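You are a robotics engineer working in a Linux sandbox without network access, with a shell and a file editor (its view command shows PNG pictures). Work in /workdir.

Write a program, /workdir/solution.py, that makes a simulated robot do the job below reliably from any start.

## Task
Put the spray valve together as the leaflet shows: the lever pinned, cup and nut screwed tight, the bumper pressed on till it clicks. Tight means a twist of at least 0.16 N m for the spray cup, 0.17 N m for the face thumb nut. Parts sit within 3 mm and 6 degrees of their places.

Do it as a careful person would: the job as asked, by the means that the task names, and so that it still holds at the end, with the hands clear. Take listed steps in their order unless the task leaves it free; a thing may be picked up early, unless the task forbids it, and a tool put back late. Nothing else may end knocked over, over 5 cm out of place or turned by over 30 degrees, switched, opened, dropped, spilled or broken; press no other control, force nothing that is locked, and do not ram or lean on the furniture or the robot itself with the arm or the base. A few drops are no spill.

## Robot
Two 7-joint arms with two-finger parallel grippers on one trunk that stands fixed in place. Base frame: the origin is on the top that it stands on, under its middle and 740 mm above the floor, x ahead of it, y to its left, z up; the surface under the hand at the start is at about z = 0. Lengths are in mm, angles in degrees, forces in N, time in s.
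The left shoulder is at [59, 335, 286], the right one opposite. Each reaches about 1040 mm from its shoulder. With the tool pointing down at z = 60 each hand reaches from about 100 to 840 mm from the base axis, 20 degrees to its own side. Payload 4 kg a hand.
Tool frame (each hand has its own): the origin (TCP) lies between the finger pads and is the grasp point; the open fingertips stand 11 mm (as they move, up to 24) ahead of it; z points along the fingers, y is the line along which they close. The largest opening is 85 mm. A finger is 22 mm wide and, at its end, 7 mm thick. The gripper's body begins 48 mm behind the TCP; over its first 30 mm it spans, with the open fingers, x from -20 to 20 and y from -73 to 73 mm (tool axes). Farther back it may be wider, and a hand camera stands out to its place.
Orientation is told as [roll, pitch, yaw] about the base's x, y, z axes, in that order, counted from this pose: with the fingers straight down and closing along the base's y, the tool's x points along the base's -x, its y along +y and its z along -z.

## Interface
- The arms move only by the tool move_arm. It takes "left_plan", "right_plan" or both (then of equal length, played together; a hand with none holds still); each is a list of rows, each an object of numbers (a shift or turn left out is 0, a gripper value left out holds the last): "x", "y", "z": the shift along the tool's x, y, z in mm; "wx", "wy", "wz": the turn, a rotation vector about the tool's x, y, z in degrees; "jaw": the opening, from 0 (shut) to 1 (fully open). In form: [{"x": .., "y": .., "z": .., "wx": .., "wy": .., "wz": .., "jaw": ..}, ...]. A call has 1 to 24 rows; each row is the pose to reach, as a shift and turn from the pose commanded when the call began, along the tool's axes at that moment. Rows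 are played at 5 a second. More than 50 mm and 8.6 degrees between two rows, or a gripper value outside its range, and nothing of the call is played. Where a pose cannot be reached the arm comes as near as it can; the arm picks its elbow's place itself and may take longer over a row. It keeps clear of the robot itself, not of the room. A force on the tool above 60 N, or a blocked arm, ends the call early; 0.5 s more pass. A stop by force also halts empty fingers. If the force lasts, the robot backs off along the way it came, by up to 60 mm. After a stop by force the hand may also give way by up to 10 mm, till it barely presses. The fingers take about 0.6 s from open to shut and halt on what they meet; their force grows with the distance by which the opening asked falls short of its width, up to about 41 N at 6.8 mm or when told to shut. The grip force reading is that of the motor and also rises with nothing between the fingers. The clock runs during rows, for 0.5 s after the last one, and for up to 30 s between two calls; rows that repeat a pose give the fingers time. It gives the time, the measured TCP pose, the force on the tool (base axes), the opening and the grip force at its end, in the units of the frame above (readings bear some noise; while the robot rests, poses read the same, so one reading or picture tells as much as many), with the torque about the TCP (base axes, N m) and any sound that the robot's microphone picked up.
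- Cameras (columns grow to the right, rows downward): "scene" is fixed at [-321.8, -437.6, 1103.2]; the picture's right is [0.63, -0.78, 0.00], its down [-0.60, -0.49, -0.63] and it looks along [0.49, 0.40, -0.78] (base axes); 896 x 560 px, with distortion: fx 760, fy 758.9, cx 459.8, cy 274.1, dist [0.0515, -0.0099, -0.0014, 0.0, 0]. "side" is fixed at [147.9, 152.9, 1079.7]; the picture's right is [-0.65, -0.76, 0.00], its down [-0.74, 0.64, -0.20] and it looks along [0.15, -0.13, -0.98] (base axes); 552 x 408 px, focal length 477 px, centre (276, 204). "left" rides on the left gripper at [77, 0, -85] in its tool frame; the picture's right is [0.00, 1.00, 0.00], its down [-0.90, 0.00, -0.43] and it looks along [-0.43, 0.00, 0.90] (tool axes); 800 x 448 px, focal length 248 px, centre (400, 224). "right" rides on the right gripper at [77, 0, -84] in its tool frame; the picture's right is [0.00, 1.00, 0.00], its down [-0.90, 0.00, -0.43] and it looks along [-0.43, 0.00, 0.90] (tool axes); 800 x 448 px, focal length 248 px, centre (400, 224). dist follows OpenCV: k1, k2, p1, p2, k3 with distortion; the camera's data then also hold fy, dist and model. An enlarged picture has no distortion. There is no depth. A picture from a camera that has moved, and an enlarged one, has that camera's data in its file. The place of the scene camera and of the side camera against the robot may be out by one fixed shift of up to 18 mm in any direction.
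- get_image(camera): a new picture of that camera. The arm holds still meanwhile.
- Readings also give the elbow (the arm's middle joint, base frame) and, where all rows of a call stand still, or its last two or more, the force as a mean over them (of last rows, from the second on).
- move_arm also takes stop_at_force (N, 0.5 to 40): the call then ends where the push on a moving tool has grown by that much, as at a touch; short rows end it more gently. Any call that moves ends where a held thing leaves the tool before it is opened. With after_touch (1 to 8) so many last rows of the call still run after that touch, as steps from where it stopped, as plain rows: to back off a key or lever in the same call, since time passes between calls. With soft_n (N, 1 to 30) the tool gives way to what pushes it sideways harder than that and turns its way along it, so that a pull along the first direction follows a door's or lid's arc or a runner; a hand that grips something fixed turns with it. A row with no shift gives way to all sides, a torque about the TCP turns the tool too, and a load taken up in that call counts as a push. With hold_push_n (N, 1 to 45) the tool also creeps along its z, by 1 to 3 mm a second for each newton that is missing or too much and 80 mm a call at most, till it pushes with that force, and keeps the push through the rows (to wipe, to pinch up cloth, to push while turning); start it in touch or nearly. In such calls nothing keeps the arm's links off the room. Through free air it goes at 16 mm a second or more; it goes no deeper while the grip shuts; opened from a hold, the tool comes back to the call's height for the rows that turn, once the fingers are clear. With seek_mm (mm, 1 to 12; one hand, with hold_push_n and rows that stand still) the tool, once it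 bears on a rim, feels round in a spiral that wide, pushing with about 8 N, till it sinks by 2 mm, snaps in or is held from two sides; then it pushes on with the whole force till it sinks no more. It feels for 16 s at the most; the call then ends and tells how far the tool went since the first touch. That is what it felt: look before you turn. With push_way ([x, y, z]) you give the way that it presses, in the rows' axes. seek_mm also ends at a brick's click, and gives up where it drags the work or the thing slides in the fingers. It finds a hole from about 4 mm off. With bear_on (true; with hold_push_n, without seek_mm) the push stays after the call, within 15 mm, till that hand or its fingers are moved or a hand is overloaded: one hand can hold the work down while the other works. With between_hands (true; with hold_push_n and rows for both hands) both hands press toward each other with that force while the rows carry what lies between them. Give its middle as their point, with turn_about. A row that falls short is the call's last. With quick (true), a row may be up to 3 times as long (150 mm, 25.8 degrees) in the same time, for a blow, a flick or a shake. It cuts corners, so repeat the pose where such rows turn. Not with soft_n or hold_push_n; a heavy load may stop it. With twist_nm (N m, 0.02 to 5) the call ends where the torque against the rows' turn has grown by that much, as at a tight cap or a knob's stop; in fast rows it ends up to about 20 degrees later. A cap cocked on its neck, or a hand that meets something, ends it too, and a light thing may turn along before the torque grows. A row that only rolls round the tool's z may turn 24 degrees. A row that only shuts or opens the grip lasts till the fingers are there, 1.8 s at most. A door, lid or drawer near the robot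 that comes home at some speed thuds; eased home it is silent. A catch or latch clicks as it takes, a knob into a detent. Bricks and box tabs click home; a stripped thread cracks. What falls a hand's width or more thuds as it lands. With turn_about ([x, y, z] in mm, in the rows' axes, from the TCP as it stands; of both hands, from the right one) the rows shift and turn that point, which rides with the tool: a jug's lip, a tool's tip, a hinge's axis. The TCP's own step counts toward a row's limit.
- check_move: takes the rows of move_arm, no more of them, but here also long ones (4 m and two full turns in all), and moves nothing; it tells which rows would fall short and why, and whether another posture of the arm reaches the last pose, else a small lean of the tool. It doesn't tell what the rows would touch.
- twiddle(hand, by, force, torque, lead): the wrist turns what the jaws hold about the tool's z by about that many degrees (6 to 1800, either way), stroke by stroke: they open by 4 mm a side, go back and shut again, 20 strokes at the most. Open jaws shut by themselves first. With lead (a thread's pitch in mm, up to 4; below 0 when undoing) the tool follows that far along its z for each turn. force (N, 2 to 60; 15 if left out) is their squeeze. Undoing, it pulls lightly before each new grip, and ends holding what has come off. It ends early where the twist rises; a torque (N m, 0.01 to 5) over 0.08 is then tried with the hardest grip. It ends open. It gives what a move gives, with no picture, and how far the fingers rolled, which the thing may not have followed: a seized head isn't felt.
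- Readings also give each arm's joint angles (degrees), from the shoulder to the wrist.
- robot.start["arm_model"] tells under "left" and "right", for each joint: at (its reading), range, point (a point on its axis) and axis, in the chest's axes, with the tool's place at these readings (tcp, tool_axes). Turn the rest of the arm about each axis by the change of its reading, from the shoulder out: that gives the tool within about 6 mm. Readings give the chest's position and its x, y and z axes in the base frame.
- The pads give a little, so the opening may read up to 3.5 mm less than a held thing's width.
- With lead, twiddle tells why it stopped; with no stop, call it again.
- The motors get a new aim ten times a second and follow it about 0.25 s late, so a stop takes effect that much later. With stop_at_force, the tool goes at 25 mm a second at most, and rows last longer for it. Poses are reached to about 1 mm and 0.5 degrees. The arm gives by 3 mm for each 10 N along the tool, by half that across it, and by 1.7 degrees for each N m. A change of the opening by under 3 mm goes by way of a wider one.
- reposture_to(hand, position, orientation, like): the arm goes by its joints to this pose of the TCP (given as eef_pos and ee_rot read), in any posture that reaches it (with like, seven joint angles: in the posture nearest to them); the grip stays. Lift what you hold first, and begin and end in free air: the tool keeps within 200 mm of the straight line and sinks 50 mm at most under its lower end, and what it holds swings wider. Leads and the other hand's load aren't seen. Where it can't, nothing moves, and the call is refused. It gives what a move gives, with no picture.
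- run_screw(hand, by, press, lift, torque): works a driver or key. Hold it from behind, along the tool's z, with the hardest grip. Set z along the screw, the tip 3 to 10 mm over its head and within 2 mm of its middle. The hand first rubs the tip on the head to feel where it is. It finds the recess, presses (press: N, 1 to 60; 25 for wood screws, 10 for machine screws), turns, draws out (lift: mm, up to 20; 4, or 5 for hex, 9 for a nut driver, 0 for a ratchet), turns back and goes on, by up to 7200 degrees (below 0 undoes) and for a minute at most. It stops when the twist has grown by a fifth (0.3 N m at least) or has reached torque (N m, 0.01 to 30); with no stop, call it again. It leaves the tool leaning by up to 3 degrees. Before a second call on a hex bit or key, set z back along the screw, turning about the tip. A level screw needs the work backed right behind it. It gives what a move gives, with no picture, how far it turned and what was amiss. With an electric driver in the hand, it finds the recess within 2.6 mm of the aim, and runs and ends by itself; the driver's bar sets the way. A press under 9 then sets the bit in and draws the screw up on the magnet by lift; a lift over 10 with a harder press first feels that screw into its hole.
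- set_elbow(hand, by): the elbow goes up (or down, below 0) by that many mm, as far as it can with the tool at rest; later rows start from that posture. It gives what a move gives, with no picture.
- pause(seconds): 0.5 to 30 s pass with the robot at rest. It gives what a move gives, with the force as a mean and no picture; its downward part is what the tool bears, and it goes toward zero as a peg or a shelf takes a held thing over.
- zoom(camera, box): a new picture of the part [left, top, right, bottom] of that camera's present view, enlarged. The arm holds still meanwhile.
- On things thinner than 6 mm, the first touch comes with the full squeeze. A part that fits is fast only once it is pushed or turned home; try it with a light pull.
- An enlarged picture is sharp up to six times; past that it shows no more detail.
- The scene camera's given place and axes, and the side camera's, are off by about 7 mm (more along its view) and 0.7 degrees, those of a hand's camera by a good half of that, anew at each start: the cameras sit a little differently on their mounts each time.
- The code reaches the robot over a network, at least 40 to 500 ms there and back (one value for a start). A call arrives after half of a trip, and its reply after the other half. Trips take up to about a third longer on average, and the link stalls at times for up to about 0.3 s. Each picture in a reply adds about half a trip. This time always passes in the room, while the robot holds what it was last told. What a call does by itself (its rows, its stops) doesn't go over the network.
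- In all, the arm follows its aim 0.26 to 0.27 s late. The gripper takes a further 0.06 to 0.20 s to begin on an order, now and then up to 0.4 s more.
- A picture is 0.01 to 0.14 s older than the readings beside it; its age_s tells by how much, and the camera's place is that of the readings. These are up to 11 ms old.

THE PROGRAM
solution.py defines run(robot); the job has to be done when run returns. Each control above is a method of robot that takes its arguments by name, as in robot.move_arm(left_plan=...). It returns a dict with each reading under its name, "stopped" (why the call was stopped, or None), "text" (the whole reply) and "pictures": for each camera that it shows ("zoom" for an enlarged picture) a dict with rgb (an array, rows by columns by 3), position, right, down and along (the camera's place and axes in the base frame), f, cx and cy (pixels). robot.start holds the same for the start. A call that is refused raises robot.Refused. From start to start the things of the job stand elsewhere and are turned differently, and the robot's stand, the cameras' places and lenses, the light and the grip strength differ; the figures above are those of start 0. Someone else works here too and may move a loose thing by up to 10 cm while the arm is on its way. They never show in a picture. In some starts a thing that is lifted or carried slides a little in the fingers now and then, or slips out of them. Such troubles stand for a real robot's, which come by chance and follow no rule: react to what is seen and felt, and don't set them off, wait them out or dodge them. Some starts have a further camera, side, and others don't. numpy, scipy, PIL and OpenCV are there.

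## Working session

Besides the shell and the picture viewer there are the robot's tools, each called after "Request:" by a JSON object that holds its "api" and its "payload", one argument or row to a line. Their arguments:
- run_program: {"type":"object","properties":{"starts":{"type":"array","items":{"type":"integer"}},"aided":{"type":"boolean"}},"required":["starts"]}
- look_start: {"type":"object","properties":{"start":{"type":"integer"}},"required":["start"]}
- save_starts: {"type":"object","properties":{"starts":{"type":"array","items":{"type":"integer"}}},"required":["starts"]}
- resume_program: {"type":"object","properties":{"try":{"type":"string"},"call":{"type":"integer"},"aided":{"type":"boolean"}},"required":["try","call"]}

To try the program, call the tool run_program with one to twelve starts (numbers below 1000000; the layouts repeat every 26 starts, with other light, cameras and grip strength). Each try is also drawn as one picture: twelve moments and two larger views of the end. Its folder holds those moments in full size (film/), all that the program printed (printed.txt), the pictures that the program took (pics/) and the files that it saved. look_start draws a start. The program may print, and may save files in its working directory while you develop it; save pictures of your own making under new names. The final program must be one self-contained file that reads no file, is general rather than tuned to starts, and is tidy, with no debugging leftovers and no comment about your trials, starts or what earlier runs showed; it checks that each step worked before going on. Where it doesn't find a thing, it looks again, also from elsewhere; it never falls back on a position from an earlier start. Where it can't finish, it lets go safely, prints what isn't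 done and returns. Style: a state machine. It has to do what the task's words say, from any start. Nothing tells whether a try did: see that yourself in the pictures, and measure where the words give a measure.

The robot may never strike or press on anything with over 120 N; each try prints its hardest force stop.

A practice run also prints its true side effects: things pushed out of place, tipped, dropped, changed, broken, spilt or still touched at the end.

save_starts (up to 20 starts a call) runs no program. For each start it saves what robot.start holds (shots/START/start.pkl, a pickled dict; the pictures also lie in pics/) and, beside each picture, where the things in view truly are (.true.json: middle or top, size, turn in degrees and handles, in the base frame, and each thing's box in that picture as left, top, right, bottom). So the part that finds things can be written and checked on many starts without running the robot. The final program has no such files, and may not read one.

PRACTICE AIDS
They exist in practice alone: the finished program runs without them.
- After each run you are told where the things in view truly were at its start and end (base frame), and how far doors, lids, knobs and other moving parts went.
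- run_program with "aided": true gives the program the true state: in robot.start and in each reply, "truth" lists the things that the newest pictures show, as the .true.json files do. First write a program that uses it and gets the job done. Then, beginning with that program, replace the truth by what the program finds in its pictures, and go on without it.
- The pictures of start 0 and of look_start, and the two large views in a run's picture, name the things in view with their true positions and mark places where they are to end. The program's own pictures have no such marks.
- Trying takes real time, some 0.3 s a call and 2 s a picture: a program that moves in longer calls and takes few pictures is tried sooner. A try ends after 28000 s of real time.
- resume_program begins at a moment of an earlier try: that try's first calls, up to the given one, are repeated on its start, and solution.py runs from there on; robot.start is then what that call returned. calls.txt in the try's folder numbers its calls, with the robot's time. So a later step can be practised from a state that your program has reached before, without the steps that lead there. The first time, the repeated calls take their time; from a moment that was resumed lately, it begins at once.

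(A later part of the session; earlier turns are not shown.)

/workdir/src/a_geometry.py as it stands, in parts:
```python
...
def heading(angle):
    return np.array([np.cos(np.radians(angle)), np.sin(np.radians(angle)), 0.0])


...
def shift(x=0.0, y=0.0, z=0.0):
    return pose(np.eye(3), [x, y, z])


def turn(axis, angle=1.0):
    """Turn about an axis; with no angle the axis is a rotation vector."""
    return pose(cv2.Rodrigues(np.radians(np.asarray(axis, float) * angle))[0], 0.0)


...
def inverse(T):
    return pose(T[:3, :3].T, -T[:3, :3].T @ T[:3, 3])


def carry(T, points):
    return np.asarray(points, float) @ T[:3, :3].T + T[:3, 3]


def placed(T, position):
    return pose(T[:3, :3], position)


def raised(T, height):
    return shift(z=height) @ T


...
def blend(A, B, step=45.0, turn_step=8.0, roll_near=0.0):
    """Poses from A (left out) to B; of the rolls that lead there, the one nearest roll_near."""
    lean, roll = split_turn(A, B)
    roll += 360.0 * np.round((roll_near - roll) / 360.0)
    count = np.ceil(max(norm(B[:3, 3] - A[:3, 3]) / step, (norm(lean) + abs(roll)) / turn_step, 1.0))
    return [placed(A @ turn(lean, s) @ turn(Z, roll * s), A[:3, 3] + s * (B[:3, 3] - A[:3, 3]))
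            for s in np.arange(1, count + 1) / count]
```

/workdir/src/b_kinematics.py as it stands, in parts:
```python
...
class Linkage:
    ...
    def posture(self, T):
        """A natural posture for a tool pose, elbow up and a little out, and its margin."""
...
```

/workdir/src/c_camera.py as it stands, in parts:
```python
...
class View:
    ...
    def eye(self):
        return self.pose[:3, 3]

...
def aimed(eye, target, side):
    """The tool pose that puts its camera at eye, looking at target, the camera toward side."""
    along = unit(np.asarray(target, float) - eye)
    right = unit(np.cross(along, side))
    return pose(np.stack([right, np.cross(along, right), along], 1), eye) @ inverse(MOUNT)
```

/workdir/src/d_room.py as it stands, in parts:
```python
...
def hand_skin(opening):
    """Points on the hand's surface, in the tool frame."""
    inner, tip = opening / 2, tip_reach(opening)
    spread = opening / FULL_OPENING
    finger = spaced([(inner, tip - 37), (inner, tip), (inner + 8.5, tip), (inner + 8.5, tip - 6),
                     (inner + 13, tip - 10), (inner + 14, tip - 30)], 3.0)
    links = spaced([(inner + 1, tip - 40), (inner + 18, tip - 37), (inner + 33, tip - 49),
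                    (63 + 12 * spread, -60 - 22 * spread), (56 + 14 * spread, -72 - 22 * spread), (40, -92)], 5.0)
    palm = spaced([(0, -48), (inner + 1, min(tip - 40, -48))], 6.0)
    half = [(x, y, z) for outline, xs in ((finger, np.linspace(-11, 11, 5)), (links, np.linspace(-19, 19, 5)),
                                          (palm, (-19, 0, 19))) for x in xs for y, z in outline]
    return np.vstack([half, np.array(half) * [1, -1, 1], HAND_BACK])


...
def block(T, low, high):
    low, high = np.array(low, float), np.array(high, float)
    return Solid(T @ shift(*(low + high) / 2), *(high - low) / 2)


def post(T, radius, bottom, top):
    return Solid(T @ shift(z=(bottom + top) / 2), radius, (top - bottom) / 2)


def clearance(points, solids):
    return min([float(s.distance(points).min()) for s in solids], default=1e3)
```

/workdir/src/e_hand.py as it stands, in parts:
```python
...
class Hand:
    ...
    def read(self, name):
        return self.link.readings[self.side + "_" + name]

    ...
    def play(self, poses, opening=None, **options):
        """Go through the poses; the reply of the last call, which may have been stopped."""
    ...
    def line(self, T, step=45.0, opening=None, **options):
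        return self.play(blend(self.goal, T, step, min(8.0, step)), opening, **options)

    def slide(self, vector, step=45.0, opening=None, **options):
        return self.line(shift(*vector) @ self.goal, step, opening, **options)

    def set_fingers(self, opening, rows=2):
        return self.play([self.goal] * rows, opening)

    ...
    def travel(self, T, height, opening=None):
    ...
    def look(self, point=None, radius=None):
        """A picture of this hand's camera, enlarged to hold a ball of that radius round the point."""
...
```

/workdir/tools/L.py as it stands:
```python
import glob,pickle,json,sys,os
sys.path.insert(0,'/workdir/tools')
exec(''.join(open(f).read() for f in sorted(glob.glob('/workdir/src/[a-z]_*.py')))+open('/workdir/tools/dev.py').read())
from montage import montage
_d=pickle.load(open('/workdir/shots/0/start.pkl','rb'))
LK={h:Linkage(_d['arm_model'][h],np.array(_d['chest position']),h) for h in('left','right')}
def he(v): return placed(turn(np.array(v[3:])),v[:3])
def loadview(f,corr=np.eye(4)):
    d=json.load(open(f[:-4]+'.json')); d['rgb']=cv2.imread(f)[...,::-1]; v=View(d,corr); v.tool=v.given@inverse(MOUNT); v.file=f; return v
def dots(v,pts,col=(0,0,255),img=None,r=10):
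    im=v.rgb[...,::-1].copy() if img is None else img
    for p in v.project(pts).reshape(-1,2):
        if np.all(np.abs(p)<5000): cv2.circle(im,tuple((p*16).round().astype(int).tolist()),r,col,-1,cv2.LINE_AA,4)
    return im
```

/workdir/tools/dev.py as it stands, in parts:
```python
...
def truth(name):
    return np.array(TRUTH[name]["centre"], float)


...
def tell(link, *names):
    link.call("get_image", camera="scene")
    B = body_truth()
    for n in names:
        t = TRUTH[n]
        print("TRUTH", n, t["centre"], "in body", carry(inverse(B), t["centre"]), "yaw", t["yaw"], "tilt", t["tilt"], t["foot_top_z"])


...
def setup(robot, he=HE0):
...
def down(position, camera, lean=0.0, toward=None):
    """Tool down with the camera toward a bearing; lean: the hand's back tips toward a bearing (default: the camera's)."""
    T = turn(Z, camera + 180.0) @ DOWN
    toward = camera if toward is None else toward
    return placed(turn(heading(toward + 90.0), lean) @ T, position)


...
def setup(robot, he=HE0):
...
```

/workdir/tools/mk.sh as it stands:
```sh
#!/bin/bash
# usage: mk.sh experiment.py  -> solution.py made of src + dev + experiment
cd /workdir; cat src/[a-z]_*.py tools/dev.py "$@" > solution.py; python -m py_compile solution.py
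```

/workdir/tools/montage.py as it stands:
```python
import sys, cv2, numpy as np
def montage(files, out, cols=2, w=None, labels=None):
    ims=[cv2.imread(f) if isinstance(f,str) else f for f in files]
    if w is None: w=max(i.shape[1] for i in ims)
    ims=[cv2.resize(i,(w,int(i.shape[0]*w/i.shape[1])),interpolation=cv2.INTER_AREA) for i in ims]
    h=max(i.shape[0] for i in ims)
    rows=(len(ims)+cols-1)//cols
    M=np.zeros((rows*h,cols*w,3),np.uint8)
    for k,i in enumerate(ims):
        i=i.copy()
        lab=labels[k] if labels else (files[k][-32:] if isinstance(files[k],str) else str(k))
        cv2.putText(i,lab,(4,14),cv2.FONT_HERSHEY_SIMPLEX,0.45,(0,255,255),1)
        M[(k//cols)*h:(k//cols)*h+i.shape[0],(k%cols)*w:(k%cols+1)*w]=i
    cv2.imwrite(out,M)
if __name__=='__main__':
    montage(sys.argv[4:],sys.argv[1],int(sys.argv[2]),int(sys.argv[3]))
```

View /workdir/tmp/m.png

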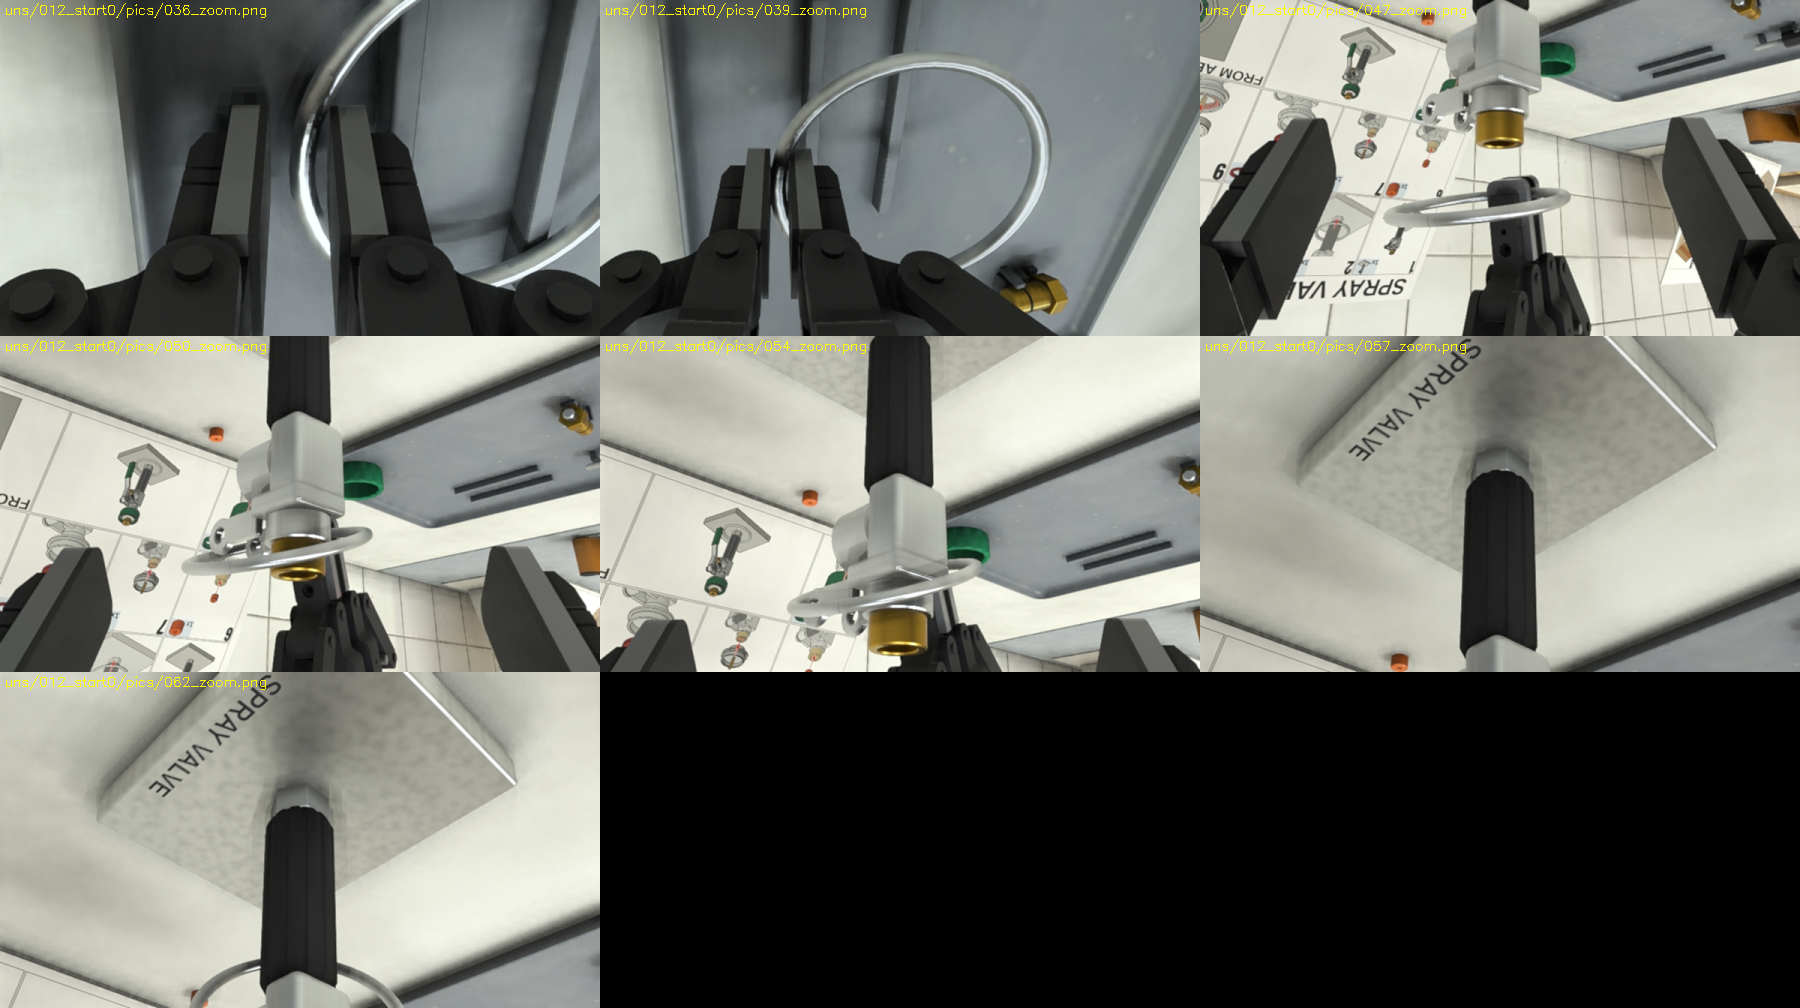

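```bash
cd /workdir
python - <<'E'
s=open('/workdir/src/d_room.py').read()
s=s.replace("(links, np.linspace(-19, 19, 5)),","(links, np.linspace(-16, 16, 5)),").replace("(palm, (-19, 0, 19))","(palm, (-20, 0, 20))")
open('/workdir/src/d_room.py','w').write(s)
E
cat > tmp/t.py <<'E'
exec(open('tools/L.py').read())
def body(B):
    return [block(B,[-75,-60,0],[75,60,16]),post(B,15,16,114),block(B,[-15,-15,114],[15,15,156]),block(B,[0,-15,116],[25,15,146]),block(B,[15,-12.5,150],[44,12.5,164]),post(B,14,156,180)]
B=np.eye(4); S=body(B)[1:]
skin=hand_skin(8); skin=skin[skin[:,2]>-170]
ring=np.array([39.5*heading(a) for a in range(0,360,6)])
offs=[(x,y) for x in range(-21,22,3) for y in range(-21,22,3)]+[(14.5,0),(14.5,2)]
Z_=[200,185,172,164,156,148,140,125,110,95,80,60,45]
for psi in (45,50,55):
  for g,sg in ((70,1),(90,1),(90,-1),(105,-1),(115,-1)):
        P=down([0,0,0],0 if sg>0 else 180,psi,180 if sg>0 else 0)
        Q=placed(P,[0,39.5,-9.5]-carry(P,[-11,0,24.3]))
        out=[]
        for z in Z_:
            best=(-99,)
            for phi in (0,8,16,24):
                A=turn(Z,g-90)@turn(X,-phi)
                pts=carry(A@Q,skin); rp=carry(A,ring)
                rc={o:clearance(rp+[o[0],o[1],z],S)-2.5 for o in offs}
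                good=sorted(offs,key=lambda o:-rc[o])[:6]+sorted([o for o in offs if rc[o]>4],key=lambda o:-(np.array(o)@heading(g)[:2]))[:6]
                for o in good:
                    hc=clearance(pts+[o[0],o[1],z],S)
                    best=max(best,(min(rc[o]+1,hc,9)-phi*0.01,rc[o],hc,phi,o))
            out.append('%d:%.0f/%.0f,%d(%g,%g)'%(z,best[1],best[2],best[3],*best[4]))
        print(psi,g,sg,' '.join(out),'| end',[round(clearance(carry(turn(Z,g-90)@turn(X,-phi)@Q,skin)+[0,0,26],S),1) for phi in(0,5,10)])
E
python tmp/t.py
```

```text
45 70 1 200:30/17,0(0,0) 185:18/13,0(-3,3) 172:8/12,0(14.5,0) 164:5/9,0(15,0) 156:4/10,16(15,3) 148:4/5,24(14.5,0) 140:7/8,8(3,6) 125:8/9,16(3,3) 110:8/9,24(3,3) 95:7/12,16(6,12) 80:16/9,24(0,3) 60:17/9,16(-3,3) 45:18/9,16(0,3) | end [-0.2, 1.7, 3.6]
45 90 1 200:30/17,0(0,0) 185:18/14,0(-3,3) 172:8/10,0(14.5,2) 164:6/11,24(15,6) 156:4/7,16(14.5,2) 148:3/4,24(14.5,0) 140:5/6,8(3,6) 125:7/8,24(3,3) 110:5/8,24(6,6) 95:6/9,8(-3,15) 80:7/16,24(0,12) 60:17/8,16(0,3) 45:17/9,16(0,3) | end [-0.2, 1.7, 3.6]
45 90 -1 200:30/17,0(0,0) 185:18/13,0(0,3) 172:8/11,0(14.5,0) 164:6/12,24(15,6) 156:4/7,0(14.5,0) 148:4/5,16(14.5,0) 140:5/3,8(9,6) 125:5/4,24(6,6) 110:5/3,24(6,6) 95:4/6,24(3,12) 80:6/7,24(6,12) 60:7/11,24(0,12) 45:17/9,16(0,3) | end [-0.2, 1.7, 3.6]
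45 105 -1 200:30/17,0(0,0) 185:18/13,0(-3,3) 172:8/9,8(14.5,2) 164:6/13,16(15,6) 156:4/6,0(14.5,0) 148:4/6,0(14.5,0) 140:5/7,0(6,9) 125:8/8,24(6,3) 110:8/8,24(6,3) 95:6/10,16(0,15) 80:7/16,24(3,12) 60:16/8,24(3,3) 45:18/9,16(0,3) | end [-0.2, 1.7, 3.6]
45 115 -1 200:30/17,0(0,0) 185:18/13,0(-3,3) 172:9/11,8(12,6) 164:6/12,24(12,9) 156:4/4,8(14.5,0) 148:3/5,0(14.5,2) 140:7/8,0(6,6) 125:7/9,8(6,6) 110:7/10,16(6,6) 95:7/14,16(-6,12) 80:7/13,16(-6,12) 60:7/12,16(-6,12) 45:18/9,16(0,3) | end [-0.2, 1.7, 3.6]
50 70 1 200:30/17,0(0,0) 185:18/13,0(-3,3) 172:8/12,0(14.5,0) 164:5/10,0(15,0) 156:4/10,16(15,3) 148:4/5,8(14.5,0) 140:7/9,8(6,6) 125:8/9,16(3,3) 110:8/9,24(3,3) 95:16/8,16(-3,3) 80:16/9,24(0,3) 60:18/10,8(-3,3) 45:18/10,8(-3,3) | end [3.5, 5.4, 7.3]
50 90 1 200:30/17,0(0,0) 185:18/14,0(-3,3) 172:8/10,0(14.5,2) 164:6/10,24(15,6) 156:4/7,16(14.5,2) 148:3/4,24(14.5,0) 140:5/9,8(3,6) 125:7/7,24(3,3) 110:7/8,24(3,3) 95:7/9,0(-3,15) 80:7/9,0(-3,15) 60:17/10,16(0,3) 45:17/10,16(0,3) | end [3.5, 5.4, 7.3]
50 90 -1 200:30/17,0(0,0) 185:18/13,0(0,3) 172:8/11,0(14.5,0) 164:6/12,24(15,6) 156:4/6,0(14.5,0) 148:3/4,0(14.5,2) 140:3/3,24(12,0) 125:5/4,24(6,6) 110:5/4,24(6,6) 95:5/6,24(0,12) 80:6/8,24(3,12) 60:19/8,8(3,0) 45:17/10,16(0,3) | end [3.5, 5.4, 7.3]
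50 105 -1 200:30/17,0(0,0) 185:18/13,0(0,3) 172:8/10,8(14.5,2) 164:6/13,16(15,6) 156:4/6,0(14.5,0) 148:4/6,0(14.5,0) 140:5/7,0(6,9) 125:8/8,24(6,3) 110:8/8,24(6,3) 95:7/7,16(-6,12) 80:16/8,24(3,3) 60:16/9,24(0,3) 45:18/11,8(3,3) | end [3.5, 5.4, 7.3]
50 115 -1 200:30/17,0(0,0) 185:18/13,0(-3,3) 172:9/12,8(12,6) 164:6/13,24(12,9) 156:4/5,8(14.5,0) 148:4/4,8(14.5,0) 140:7/9,0(6,6) 125:7/9,8(6,6) 110:7/8,16(3,3) 95:7/15,16(-6,12) 80:7/15,16(-6,12) 60:7/15,16(-6,12) 45:19/9,8(0,3) | end [3.5, 5.4, 7.3]
55 70 1 200:30/17,0(0,0) 185:18/13,0(-3,3) 172:8/12,0(14.5,0) 164:5/10,0(15,0) 156:4/10,16(15,3) 148:4/5,8(12,-3) 140:7/9,0(6,6) 125:8/10,16(3,3) 110:8/9,24(3,3) 95:16/10,16(-3,3) 80:18/10,16(0,3) 60:19/9,0(0,3) 45:19/9,0(0,3) | end [7.1, 8.0, 7.9]
55 90 1 200:30/17,0(0,0) 185:18/14,0(-3,3) 172:8/10,0(14.5,2) 164:6/10,24(15,6) 156:4/6,8(14.5,0) 148:4/5,16(14.5,0) 140:7/9,0(3,6) 125:6/8,8(3,6) 110:7/8,24(3,3) 95:7/10,0(0,15) 80:17/9,16(0,3) 60:19/11,8(0,3) 45:19/11,8(0,3) | end [7.1, 8.0, 7.9]
55 90 -1 200:30/17,0(0,0) 185:18/13,0(0,3) 172:8/11,0(14.5,0) 164:6/11,24(15,6) 156:4/6,0(14.5,0) 148:4/4,16(14.5,0) 140:5/3,8(9,6) 125:5/4,24(6,6) 110:5/5,24(6,6) 95:5/7,24(0,12) 80:7/11,24(0,12) 60:19/11,8(0,3) 45:19/11,8(0,3) | end [7.1, 8.0, 7.9]
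55 105 -1 200:30/17,0(0,0) 185:18/13,0(0,3) 172:8/9,0(15,0) 164:6/7,0(15,0) 156:4/7,0(14.5,0) 148:4/6,0(14.5,0) 140:5/7,0(6,9) 125:8/8,24(6,3) 110:8/8,24(6,3) 95:7/9,16(-6,12) 80:16/9,24(0,3) 60:19/9,0(0,3) 45:19/9,0(0,3) | end [7.1, 8.0, 7.9]
55 115 -1 200:30/17,0(0,0) 185:18/13,0(-3,3) 172:9/13,8(12,6) 164:6/13,24(12,9) 156:4/6,8(14.5,0) 148:4/5,8(14.5,0) 140:7/10,0(6,6) 125:9/9,16(6,3) 110:7/9,16(3,3) 95:7/9,8(-9,12) 80:18/10,16(0,3) 60:19/10,0(0,3) 45:19/10,0(0,3) | end [7.1, 8.0, 7.9]
```

```bash
cd /workdir
cat > tmp/t.py <<'E'
exec(open('tools/L.py').read())
def body(B):
    return [block(B,[-75,-60,0],[75,60,16]),post(B,15,16,114),block(B,[-15,-15,114],[15,15,156]),block(B,[0,-15,116],[25,15,146]),block(B,[15,-12.5,150],[44,12.5,164]),post(B,14,156,180)]
B=np.eye(4); S=body(B)[1:]
skin=hand_skin(8); skin=skin[skin[:,2]>-170]
ring=np.array([39.5*heading(a) for a in range(0,360,6)])
offs=[(x,y) for x in range(-21,22,3) for y in range(-21,22,3)]+[(14.5,0),(14.5,2)]
Z_=[185,172,164,156,148,140,132,125,110,95,80,60]
for psi in (0,20,35):
  for g,sg in ((60,1),(75,1),(90,1),(75,-1),(90,-1),(105,-1)):
        if psi==0 and sg==-1 and g<100: continue
        P=down([0,0,0],0 if sg>0 else 180,psi,180 if sg>0 else 0)
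        Q=placed(P,[0,39.5,-9.5]-carry(P,[-11 if psi else 0,0,24.3]))
        out=[]
        for z in Z_:
            best=(-99,)
            for phi in (0,10,20,30,40):
                A=turn(Z,g-90)@turn(X,-phi)
                pts=carry(A@Q,skin); rp=carry(A,ring)
                rc={o:clearance(rp+[o[0],o[1],z],S)-2.5 for o in offs}
                good=sorted(offs,key=lambda o:-rc[o])[:6]+sorted([o for o in offs if rc[o]>4],key=lambda o:-(np.array(o)@heading(g)[:2]))[:6]
                for o in good:
                    hc=clearance(pts+[o[0],o[1],z],S)
                    best=max(best,(min(rc[o]+1,hc,9)-phi*0.01,rc[o],hc,phi,o))
            out.append('%d:%.0f/%.0f,%d(%g,%g)'%(z,best[1],best[2],best[3],*best[4]))
        print(psi,g,sg,' '.join(out),'| end',[round(clearance(carry(turn(Z,g-90)@turn(X,-phi)@Q,skin)+[0,0,28+39.5*np.sin(np.radians(phi))],S),1) for phi in(15,20,25,30,35)])
E
python tmp/t.py
```

```text
0 60 1 185:18/12,0(0,3) 172:10/16,40(21,21) 164:4/8,0(18,6) 156:3/7,10(18,6) 148:5/4,30(15,3) 140:4/7,20(3,9) 132:4/4,20(3,9) 125:4/3,30(3,6) 110:4/3,30(3,6) 95:5/5,30(-9,12) 80:6/6,40(3,6) 60:6/6,40(3,6) | end [-12.3, -10.2, -8.8, -4.2, 0.8]
0 75 1 185:18/13,0(0,3) 172:9/11,0(14.5,0) 164:6/6,0(15,0) 156:4/9,10(15,3) 148:4/5,30(15,3) 140:5/6,20(9,3) 132:6/6,20(6,6) 125:5/7,30(3,6) 110:5/8,30(3,6) 95:6/8,30(-6,9) 80:6/8,30(6,9) 60:6/6,30(6,9) | end [-12.3, -9.2, -7.3, -2.6, 1.7]
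0 90 1 185:18/13,0(-3,3) 172:8/10,0(14.5,2) 164:6/12,20(15,6) 156:4/5,0(14.5,0) 148:3/4,20(14.5,0) 140:3/4,30(14.5,0) 132:5/7,30(3,3) 125:6/7,30(3,3) 110:6/7,30(3,3) 95:6/9,30(3,6) 80:7/11,30(-6,9) 60:7/11,30(-6,9) | end [-12.3, -8.4, -4.8, 2.1, 1.7]
0 105 -1 185:18/13,0(-3,3) 172:8/11,10(12,6) 164:6/12,40(-6,15) 156:4/9,30(15,9) 148:2/3,20(15,3) 140:1/3,30(15,3) 132:4/5,20(6,9) 125:4/7,30(6,6) 110:4/7,30(6,6) 95:5/8,30(12,9) 80:6/9,30(-6,9) 60:6/9,30(-6,9) | end [-12.3, -8.6, -5.2, -0.5, 1.7]
20 60 1 185:18/13,0(0,3) 172:10/16,40(21,21) 164:5/6,0(18,3) 156:3/5,10(18,6) 148:5/4,30(15,3) 140:5/6,20(6,6) 132:5/6,20(6,6) 125:5/6,20(6,6) 110:7/6,30(3,3) 95:6/10,30(-6,9) 80:7/9,30(9,6) 60:7/9,30(9,6) | end [-10.4, -9.0, -2.6, 3.3, 1.7]
20 75 1 185:18/13,0(0,3) 172:9/10,0(14.5,0) 164:6/8,0(15,0) 156:4/9,10(15,3) 148:4/6,30(15,3) 140:5/6,20(9,3) 132:6/7,20(3,6) 125:5/6,30(6,3) 110:7/7,30(3,3) 95:6/9,30(0,6) 80:6/14,30(6,9) 60:6/14,30(6,9) | end [-9.7, -9.6, -2.5, 3.6, 1.7]
20 90 1 185:18/13,0(-3,3) 172:8/9,0(14.5,0) 164:6/12,20(15,6) 156:4/5,10(14.5,2) 148:3/4,30(14.5,0) 140:3/4,30(14.5,0) 132:5/7,30(6,3) 125:7/7,30(6,3) 110:7/7,30(6,3) 95:6/9,30(3,6) 80:7/12,30(-6,9) 60:7/12,30(-6,9) | end [-9.5, -10.5, -3.3, 2.8, 1.7]
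20 75 -1 185:18/13,0(0,3) 172:9/12,0(14.5,0) 164:6/8,0(15,0) 156:4/10,10(15,3) 148:4/6,0(14.5,0) 140:5/7,10(6,9) 132:5/6,30(3,6) 125:5/5,30(3,6) 110:4/3,40(3,3) 95:4/5,40(-6,6) 80:6/6,40(3,6) 60:6/6,30(6,9) | end [-10.2, -10.1, -7.7, -3.2, 1.7]
20 90 -1 185:18/13,0(0,3) 172:8/11,0(14.5,2) 164:6/13,20(15,6) 156:4/8,0(14.5,0) 148:4/7,10(14.5,0) 140:4/5,20(12,0) 132:6/8,20(6,6) 125:7/7,30(6,3) 110:7/7,30(6,3) 95:6/8,30(3,6) 80:7/9,30(-6,9) 60:7/8,30(-6,9) | end [-10.2, -10.5, -5.4, 0.8, 1.7]
20 105 -1 185:18/13,0(-3,3) 172:8/12,10(12,6) 164:6/14,40(-6,15) 156:4/10,30(15,9) 148:3/5,10(14.5,2) 140:3/4,20(14.5,2) 132:6/6,20(6,6) 125:7/6,30(6,3) 110:7/6,30(6,3) 95:7/8,30(12,6) 80:6/14,30(-6,9) 60:6/14,30(-6,9) | end [-9.7, -9.6, -2.5, 3.6, 1.7]
35 60 1 185:18/13,0(0,3) 172:8/10,0(14.5,2) 164:5/7,0(18,3) 156:4/5,10(15,3) 148:5/4,30(15,3) 140:7/7,10(6,6) 132:7/7,20(3,6) 125:7/7,20(3,6) 110:7/8,30(3,3) 95:6/8,10(3,15) 80:7/14,30(9,6) 60:7/14,30(9,6) | end [-0.2, 2.7, 5.5, 3.6, 1.7]
35 75 1 185:18/13,0(-3,3) 172:9/12,0(14.5,0) 164:6/9,0(15,0) 156:4/8,10(15,3) 148:4/5,30(14.5,2) 140:5/8,20(9,3) 132:6/10,20(3,6) 125:7/7,30(3,3) 110:7/7,30(3,3) 95:6/9,30(0,6) 80:6/8,20(6,12) 60:6/8,20(6,12) | end [-0.2, 3.3, 4.1, 3.6, 1.7]
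35 90 1 185:18/13,0(-3,3) 172:8/10,0(14.5,2) 164:6/12,20(15,6) 156:4/7,20(14.5,2) 148:3/4,30(14.5,0) 140:4/6,10(0,6) 132:6/8,20(6,6) 125:6/7,30(3,3) 110:6/7,30(3,3) 95:7/9,20(-3,12) 80:7/9,20(-3,12) 60:7/9,20(-3,12) | end [-0.2, 3.3, 5.5, 3.6, 1.7]
35 75 -1 185:18/12,0(0,3) 172:9/10,0(14.5,0) 164:6/7,0(15,0) 156:4/8,10(15,3) 148:4/5,30(15,3) 140:5/-0,10(6,9) 132:4/-0,40(0,3) 125:5/1,40(6,0) 110:4/2,40(3,3) 95:4/3,40(-3,6) 80:6/6,40(3,6) 60:6/10,30(6,9) | end [-0.2, 0.6, 0.6, 1.5, 1.7]
35 90 -1 185:18/13,0(0,3) 172:8/9,0(14.5,0) 164:6/13,20(15,6) 156:4/8,0(14.5,0) 148:4/5,10(14.5,0) 140:3/4,30(14.5,0) 132:5/5,30(9,3) 125:5/7,30(6,6) 110:5/7,30(6,6) 95:5/7,30(6,6) 80:7/7,30(-6,9) 60:7/9,30(-6,9) | end [-0.2, 0.3, -0.8, 2.9, 1.7]
35 105 -1 185:18/13,0(-3,3) 172:8/13,10(12,6) 164:6/14,40(-3,15) 156:4/12,30(15,9) 148:4/5,0(14.5,0) 140:5/6,0(6,9) 132:7/8,20(3,3) 125:7/10,20(6,6) 110:7/7,20(6,6) 95:7/9,30(12,6) 80:6/8,20(-6,12) 60:6/14,30(-6,9) | end [-0.2, -1.8, 1.9, 3.6, 1.7]
```

```bash
cd /workdir
cat > tmp/t.py <<'E'
exec(open('tools/L.py').read())
def body(B):
    return [block(B,[-75,-60,0],[75,60,16]),post(B,15,16,114),block(B,[-15,-15,114],[15,15,156]),block(B,[0,-15,116],[25,15,146]),block(B,[15,-12.5,150],[44,12.5,164]),post(B,14,156,180)]
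B=np.eye(4); S=body(B)[1:]
skin=hand_skin(8); skin=skin[skin[:,2]>-125]
ring=np.array([39.5*heading(a) for a in range(0,360,6)])
psi=45
# ring frame: grip at +y, the hand leans toward +x, its camera toward -x
P=down([0,0,0],180,psi,0); Q=placed(P,[0,39.5,-9.5]-carry(P,[-11,0,24.3])); print(Q)
sk=carry(Q,skin)
def wp(z,dx,dy,g,phi,chi): return shift(dx,dy,z)@turn(Z,g-90)@turn(X,-phi)@turn(Y,chi)
def cl(w):
    T=wp(*w); return clearance(carry(T,ring),S)-2.5, clearance(carry(T,sk),S)
W=np.array([[190,14.5,0,105,0,0],[160,14.5,0,105,0,0],[146,14.5,0,105,0,0],[138,6,7,105,4,0],[122,6,4,105,20,0],[95,0,8,105,22,0],[85,-6,6,160,20,0],[45,-3,1,160,12,8],[26,0,0,160,3,10]],float)
def score(W,show=False):
    r=[]
    for a,b in zip(W,W[1:]):
        c=np.array([cl(a+(b-a)*s) for s in np.linspace(0,1,5)]); r.append(c.min(0))
        if show: print(a,c.min(0))
    if show: print(W[-1])
    return np.array(r)
score(W,True)
rng=np.random.default_rng(0)
def seg(a,b):
    c=np.array([cl(a+(b-a)*s) for s in np.linspace(0,1,5)]); return np.exp(-(c[:,0]+1)/2).sum()+np.exp(-c[:,1]/2).sum()+0.0004*(b[4]+abs(b[5]))
for it in range(2500):
    i=rng.integers(2,len(W)-1); n=W[i]+np.round(rng.normal(0,1.5,6)*(rng.random(6)<0.4))
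    if not W[i+1][0]+4<n[0]<W[i-1][0]-4 or (i==6 and (n[0]<85 or n[3]<150)) or n[4]>28 or abs(n[5])>10: continue
    if seg(W[i-1],n)+seg(n,W[i+1])<seg(W[i-1],W[i])+seg(W[i],W[i+1]): W[i]=n
print(); score(W,True)
full=carry(Q,hand_skin(8))
for w in W:
    p=carry(wp(*w),full); face=(p[:,0]-np.minimum(p[:,2],265)*96/265)[p[:,2]<285]
    print(w[0],face.max(), [ [int(LK['left'].posture(shift(xb,yb)@wp(*w)@Q)[1]) for yb in(-150,0,100,220)] for xb in (240,300,400)])
E
python tmp/t.py
```

```text
[[-0.71  0.   -0.71  9.4 ]
 [ 0.    1.    0.   39.5 ]
 [ 0.71 -0.   -0.71 15.46]
 [ 0.    0.    0.    1.  ]]
[190.   14.5   0.  105.    0.    0. ] [5.05 5.55]
[160.   14.5   0.  105.    0.    0. ] [3.91 4.95]
[146.   14.5   0.  105.    0.    0. ] [3.91 4.64]
[138.   6.   7. 105.   4.   0.] [6.6  5.49]
[122.   6.   4. 105.  20.   0.] [3.04 7.83]
[ 95.   0.   8. 105.  22.   0.] [6.37 9.45]
[ 85.  -6.   6. 160.  20.   0.] [11.43 10.34]
[ 45.  -3.   1. 160.  12.   8.] [17.86  6.69]
[ 26.   0.   0. 160.   3.  10.]

[190.   14.5   0.  105.    0.    0. ] [5.05 5.55]
[160.   14.5   0.  105.    0.    0. ] [3.16 5.55]
[146.   12.5   2.  108.    3.    5. ] [4.57 7.05]
[134.   5.   6. 114.   8.   2.] [7.74 9.19]
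[107.   6.   4. 113.  19.   2.] [8.14 9.62]
[ 90.   5.   7. 119.  15.   7.] [12.29 12.92]
[ 85.  -3.   8. 150.   5.   7.] [11.75 13.09]
[ 42.  -5.   8. 148.   8.  10.] [11.75  6.69]
[ 26.   0.   0. 160.   3.  10.]
190.0 45.688754313410016 [[35, 38, 30, 19], [27, 31, 29, 19], [11, 17, 17, 15]]
160.0 84.83766224242163 [[39, 36, 28, 19], [31, 34, 28, 19], [13, 20, 21, 19]]
146.0 115.39497140050594 [[41, 29, 22, 14], [34, 30, 23, 15], [18, 22, 22, 16]]
134.0 93.06919829302731 [[35, 23, 16, 24], [37, 25, 18, 24], [35, 28, 21, 13]]
107.0 121.24415543762888 [[13, 18, 15, 11], [17, 21, 16, 25], [23, 12, 18, 11]]
90.0 152.94917902165906 [[13, 19, 17, 14], [18, 23, 19, 15], [26, 15, 22, 16]]
85.0 30.8357272851145 [[17, 4, 2, 9], [12, 14, 13, 11], [31, 22, 20, 19]]
42.0 54.677044968240764 [[15, 5, 4, 12], [13, 16, 13, 21], [17, 24, 25, 11]]
26.0 23.01077593333818 [[13, 0, 0, 7], [21, 10, 9, 16], [12, 18, 25, 14]]
```

```bash
cd /workdir
cat > exp/e2.py <<'E'

def run(robot):
    link, L, R = setup(robot)
    tell(link, "body")
    B2 = shift(329.5, 126.3)
    c = truth("ring")
    P = down([0, 0, 0], 180, 45, 0)
    Q = placed(P, [0, 39.0, -9.5] - carry(P, [-11, 0, 24.3]))
    ring = shift(c[0], c[1], 14.5)
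    P = ring @ Q
    L.travel(raised(P, 40), 250, 13)
    L.line(raised(P, 12), 15)
    L.line(raised(P, -3), 3, stop_at_force=3)
    L.slide([0, 0, 0.7])
    L.look(c, 50)
    L.set_fingers(0, 1)
    held = inverse(L.pose) @ ring
    L.slide([0, 0, 30], 10)
    L.look(carry(L.pose @ held, [0, 0, 0]), 50)
    def at(z, dx, dy, g, phi, chi):
        return B2 @ shift(dx, dy, z) @ turn(Z, g - 90) @ turn(X, -phi) @ turn(Y, chi) @ inverse(held)
    W = [[190,14.5,0,105,0,0],[160,14.5,0,105,0,0],[146,13.5,1,107,2,2],[134,5,6,114,8,2],[107,6,4,113,19,2],[90,5,7,119,15,5],[80,-3,8,145,8,7],[42,-4,4,145,6,10],[32,0,0,145,3,10]]
    L.travel(at(*W[0]), 260)
    R.travel(aimed(carry(B2, [-100, -190, 260]), carry(B2, [0, 0, 100]), -Z), 330, 85)
    R.look(carry(B2, [0, 0, 190]), 70)
    L.look(carry(B2, [14, 0, 190]), 50)
    tell(link, "ring")
    path = []
    for a, b in zip(W, W[1:]):
        path += blend(at(*a), at(*b), 10, 5)
    L.play(path, stop_at_force=6)
    R.look(carry(B2, [0, 0, 50]), 70)
    L.slide([0, 0, -14], 3, stop_at_force=3)
    R.look(carry(B2, [0, 0, 40]), 70)
    tell(link, "ring")
    L.slide([0, 0, 1])
    L.set_fingers(12, 3)
    L.look(carry(B2, [0, 0, 18]), 50)
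    L.line(L.goal @ shift(z=-25), 8)
    R.look(carry(B2, [0, 0, 30]), 70)
    tell(link, "ring", "body")
    L.line(L.goal @ shift(y=40, z=-80))
E
tools/mk.sh exp/e2.py
```

```text
(no output)
```

Request:
{"api": "resume_program", "payload": {
  "try": "011_start0",
  "call": 16,
  "aided": true
}}

```text
start 0: the program crashed; ended at 51 s after 16 calls; force stops 0; side effects: sprayer ring is still touched; picture: runs/013_start0/film.png
truly, at the start (base frame, mm): spray valve body middle [421.0, 144.0, 90.0], turned 163.0 degrees; hold-open ring middle [414.0, 519.0, 15.0], turned -91.0 degrees; valve cartridge middle [291.0, 403.0, 19.0], turned -1.0 degrees; squeeze lever middle [358.0, -79.0, 20.0], turned -90.0 degrees; pivot pin middle [299.0, 510.0, 18.0], turned -91.0 degrees; mesh strainer middle [502.0, 287.0, 7.0], turned 71.0 degrees; flow restrictor middle [541.0, 225.0, 5.0], turned 80.0 degrees; face gasket middle [380.0, -190.0, 15.0], turned -90.0 degrees; spray face middle [261.0, 35.0, 6.0], turned -53.0 degrees; spray cup middle [274.0, -230.0, 27.0], turned -7.0 degrees; face thumb nut middle [490.0, -33.0, 12.0], turned -107.0 degrees; rubber bumper middle [510.0, 381.0, 15.0], turned -46.0 degrees; spray valve leaflet middle [672.0, 149.0, 133.0], turned -90.0 degrees; grey parts tray middle [390.0, -135.0, 7.0], turned -90.0 degrees; grey parts tray middle [383.0, 459.0, 9.0], turned -91.0 degrees
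truly, at the end (base frame, mm): spray valve body middle [330.0, 126.0, 90.0], turned 0.0 degrees; hold-open ring middle [414.0, 519.0, 249.0], turned -90.0 degrees; valve cartridge middle [291.0, 402.0, 19.0], turned -1.0 degrees; squeeze lever middle [358.0, -79.0, 20.0], turned -90.0 degrees; pivot pin middle [299.0, 510.0, 18.0], turned -91.0 degrees; mesh strainer middle [502.0, 287.0, 7.0], turned 71.0 degrees; flow restrictor middle [541.0, 225.0, 5.0], turned 80.0 degrees; face gasket middle [380.0, -190.0, 15.0], turned -90.0 degrees; spray face middle [261.0, 35.0, 6.0], turned -53.0 degrees; spray cup middle [274.0, -230.0, 27.0], turned -7.0 degrees; face thumb nut middle [490.0, -33.0, 12.0], turned -107.0 degrees; rubber bumper middle [509.0, 381.0, 15.0], turned -46.0 degrees; grey parts tray middle [383.0, 459.0, 9.0], turned -91.0 degrees; grey parts tray middle [390.0, -135.0, 7.0], turned -90.0 degrees; red tape gun middle [298.0, 860.0, 29.0], turned 0.0 degrees
3.2 g=0 q=[-15, 67, 13, 64, 5, 91, -156] t=46 (2.0s)
#7 mv l1  p=[423.7, 558.0, 29.0] r=[0.0, 45.1, 0.0] F=[0.1, 0.3, 2.2] M=[0.0, 0.06, -0.01] w=13.2 g=0 q=[-15, 67, 13, 64, 5, 91, -156] t=46 (2.1s)
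#8 zoom left
#9 mv l1  p=[423.2, 557.5, 28.8] r=[0.0, 45.2, 0.0] F=[-0.2, 0.7, 2.6] M=[0.01, 0.02, 0.0] w=6.9 g=40 q=[-15, 67, 13, 64, 5, 91, -156] t=48 (3.8s)
#10 mv l3  p=[423.8, 557.9, 57.5] r=[0.1, 45.1, 0.1] F=[-0.6, 0.4, 0.0] M=[0.04, -0.01, 0.04] w=6.9 g=40 q=[-14, 64, 14, 64, 5, 93, -155] t=49 (2.0s)
#11 zoom left
#12 check left: left hand would fall short: row 14, 15, 16, 17, 18, 19, 20, 21, 22 (row 14: joint 6, 7 at its end (1 is at the shoulder); short by 8.0 mm and 127.0 degrees; another posture of the arm reaches the last pose)
#13 mv l5  p=[422.7, 557.4, 261.8] r=[0.1, 45.2, 0.1] F=[0.9, -0.6, 0.2] M=[0.01, -0.02, 0.01] w=6.9 g=40 q=[-15, 49, 15, 55, 10, 116, -149] t=51 (2.4s)
#14 reposture_to REFUSED it found no way there; nothing moved
Traceback (most recent call last):
  File "solution.py", line 476, in reposture
    self.work("reposture_to", position=position, orientation=orientation, **wish)
    ~~~~~~~~~^^^^^^^^^^^^^^^^^^^^^^^^^^^^^^^^^^^^^^^^^^^^^^^^^^^^^^^^^^^^^^^^^^^^
  File "solution.py", line 431, in work
    reply = self.link.call(name, hand=self.side, **arguments)
  File "solution.py", line 521, in _logged_call
    reply = _plain_call(self, name, **arguments)
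  File "solution.py", line 334, in call
    reply = getattr(self.robot, name)(**arguments)
Refused: it found no way there; nothing moved

During handling of the above exception, another exception occurred:

Traceback (most recent call last):
  File "solution.py", line 621, in run
    L.travel(at(*W[0]), 260)
    ~~~~~~~~^^^^^^^^^^^^^^^^
  File "solution.py", line 465, in travel
    self.reposture((up + across + [T])[len(up + across) - 1], T)
    ~~~~~~~~~~~~~~^^^^^^^^^^^^^^^^^^^^^^^^^^^^^^^^^^^^^^^^^^^^^^
  File "solution.py", line 478, in reposture
    raise Trouble("the %s hand finds no way to its goal" % self.side)
<run_path>.Trouble: the left hand finds no way to its goal
```

```bash
cd /workdir; cat > tools/last.sh <<'E'
#!/bin/bash
# usage: last.sh N cols width : montage of the last N zooms of the newest run
cd /workdir; d=$(ls -d runs/* | tail -1); echo $d
python tools/montage.py tmp/m.png ${2:-3} ${3:-600} $(ls $d/pics/*_zoom.png | tail -$1)
E
chmod +x tools/last.sh; tools/last.sh 8; head -16 $(ls -d runs/* | tail -1)/printed.txt | cut -c1-250
```

```text
runs/013_start0
#1 get_image scene
TRUTH body [330.0, 126.0, 90.0] in body [ 0.  0. 90.] yaw 0.0 tilt 0 [0.0, 180.0]
#2 check left: left hand would fall short: row 15, 16, 17, 18, 19, 20, 21, 22 (row 15: joint 6, 7 at its end (1 is at the shoulder); short by 2.0 mm and 71.0 degrees; another posture of the arm reaches the last pose)
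#3 reposture_to l {'position': [423.40452018978107, 558.0, 250.0], 'orientation': [-1.6561113516779178e-14, 45.00000000000003, -2.6931803712670307e-14]} p=[423.5, 557.8, 249.7] r=[-0.1, 45.0, -0.2] F=[0.9, 0.6, 0.4] M=[0.02, 0.01, 0.0] w=85.3 g=0 q=[
#4 mv l6  p=[423.4, 558.0, 70.5] r=[-0.1, 45.2, -0.1] F=[0.6, 0.6, -1.2] M=[-0.02, -0.01, 0.02] w=13.2 g=0 q=[-15, 63, 13, 64, 6, 94, -155] t=43 (1.9s)
#5 mv l2  p=[424.6, 558.5, 43.7] r=[-0.1, 45.1, -0.1] F=[0.0, 0.1, -1.1] M=[-0.02, 0.0, -0.02] w=13.2 g=0 q=[-15, 65, 13, 63, 5, 92, -155] t=44 (0.9s)
#6 mv l5 {'stop_at_force': 3} p=[423.7, 558.1, 29.0] r=[0.0, 45.1, 0.0] F=[-0.4, 0.5, 2.2] M=[0.01, 0.02, -0.01] w=13.2 g=0 q=[-15, 67, 13, 64, 5, 91, -156] t=46 (2.0s)
#7 mv l1  p=[423.7, 558.0, 29.0] r=[0.0, 45.1, 0.0] F=[0.1, 0.3, 2.2] M=[0.0, 0.06, -0.01] w=13.2 g=0 q=[-15, 67, 13, 64, 5, 91, -156] t=46 (2.1s)
#8 zoom left
#9 mv l1  p=[423.2, 557.5, 28.8] r=[0.0, 45.2, 0.0] F=[-0.2, 0.7, 2.6] M=[0.01, 0.02, 0.0] w=6.9 g=40 q=[-15, 67, 13, 64, 5, 91, -156] t=48 (3.8s)
#10 mv l3  p=[423.8, 557.9, 57.5] r=[0.1, 45.1, 0.1] F=[-0.6, 0.4, 0.0] M=[0.04, -0.01, 0.04] w=6.9 g=40 q=[-14, 64, 14, 64, 5, 93, -155] t=49 (2.0s)
#11 zoom left
#12 check left: left hand would fall short: row 14, 15, 16, 17, 18, 19, 20, 21, 22 (row 14: joint 6, 7 at its end (1 is at the shoulder); short by 8.0 mm and 127.0 degrees; another posture of the arm reaches the last pose)
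#13 mv l5  p=[422.7, 557.4, 261.8] r=[0.1, 45.2, 0.1] F=[0.9, -0.6, 0.2] M=[0.01, -0.02, 0.01] w=6.9 g=40 q=[-15, 49, 15, 55, 10, 116, -149] t=51 (2.4s)
#14 reposture_to REFUSED it found no way there; nothing moved
Traceback (most recent call last):
```

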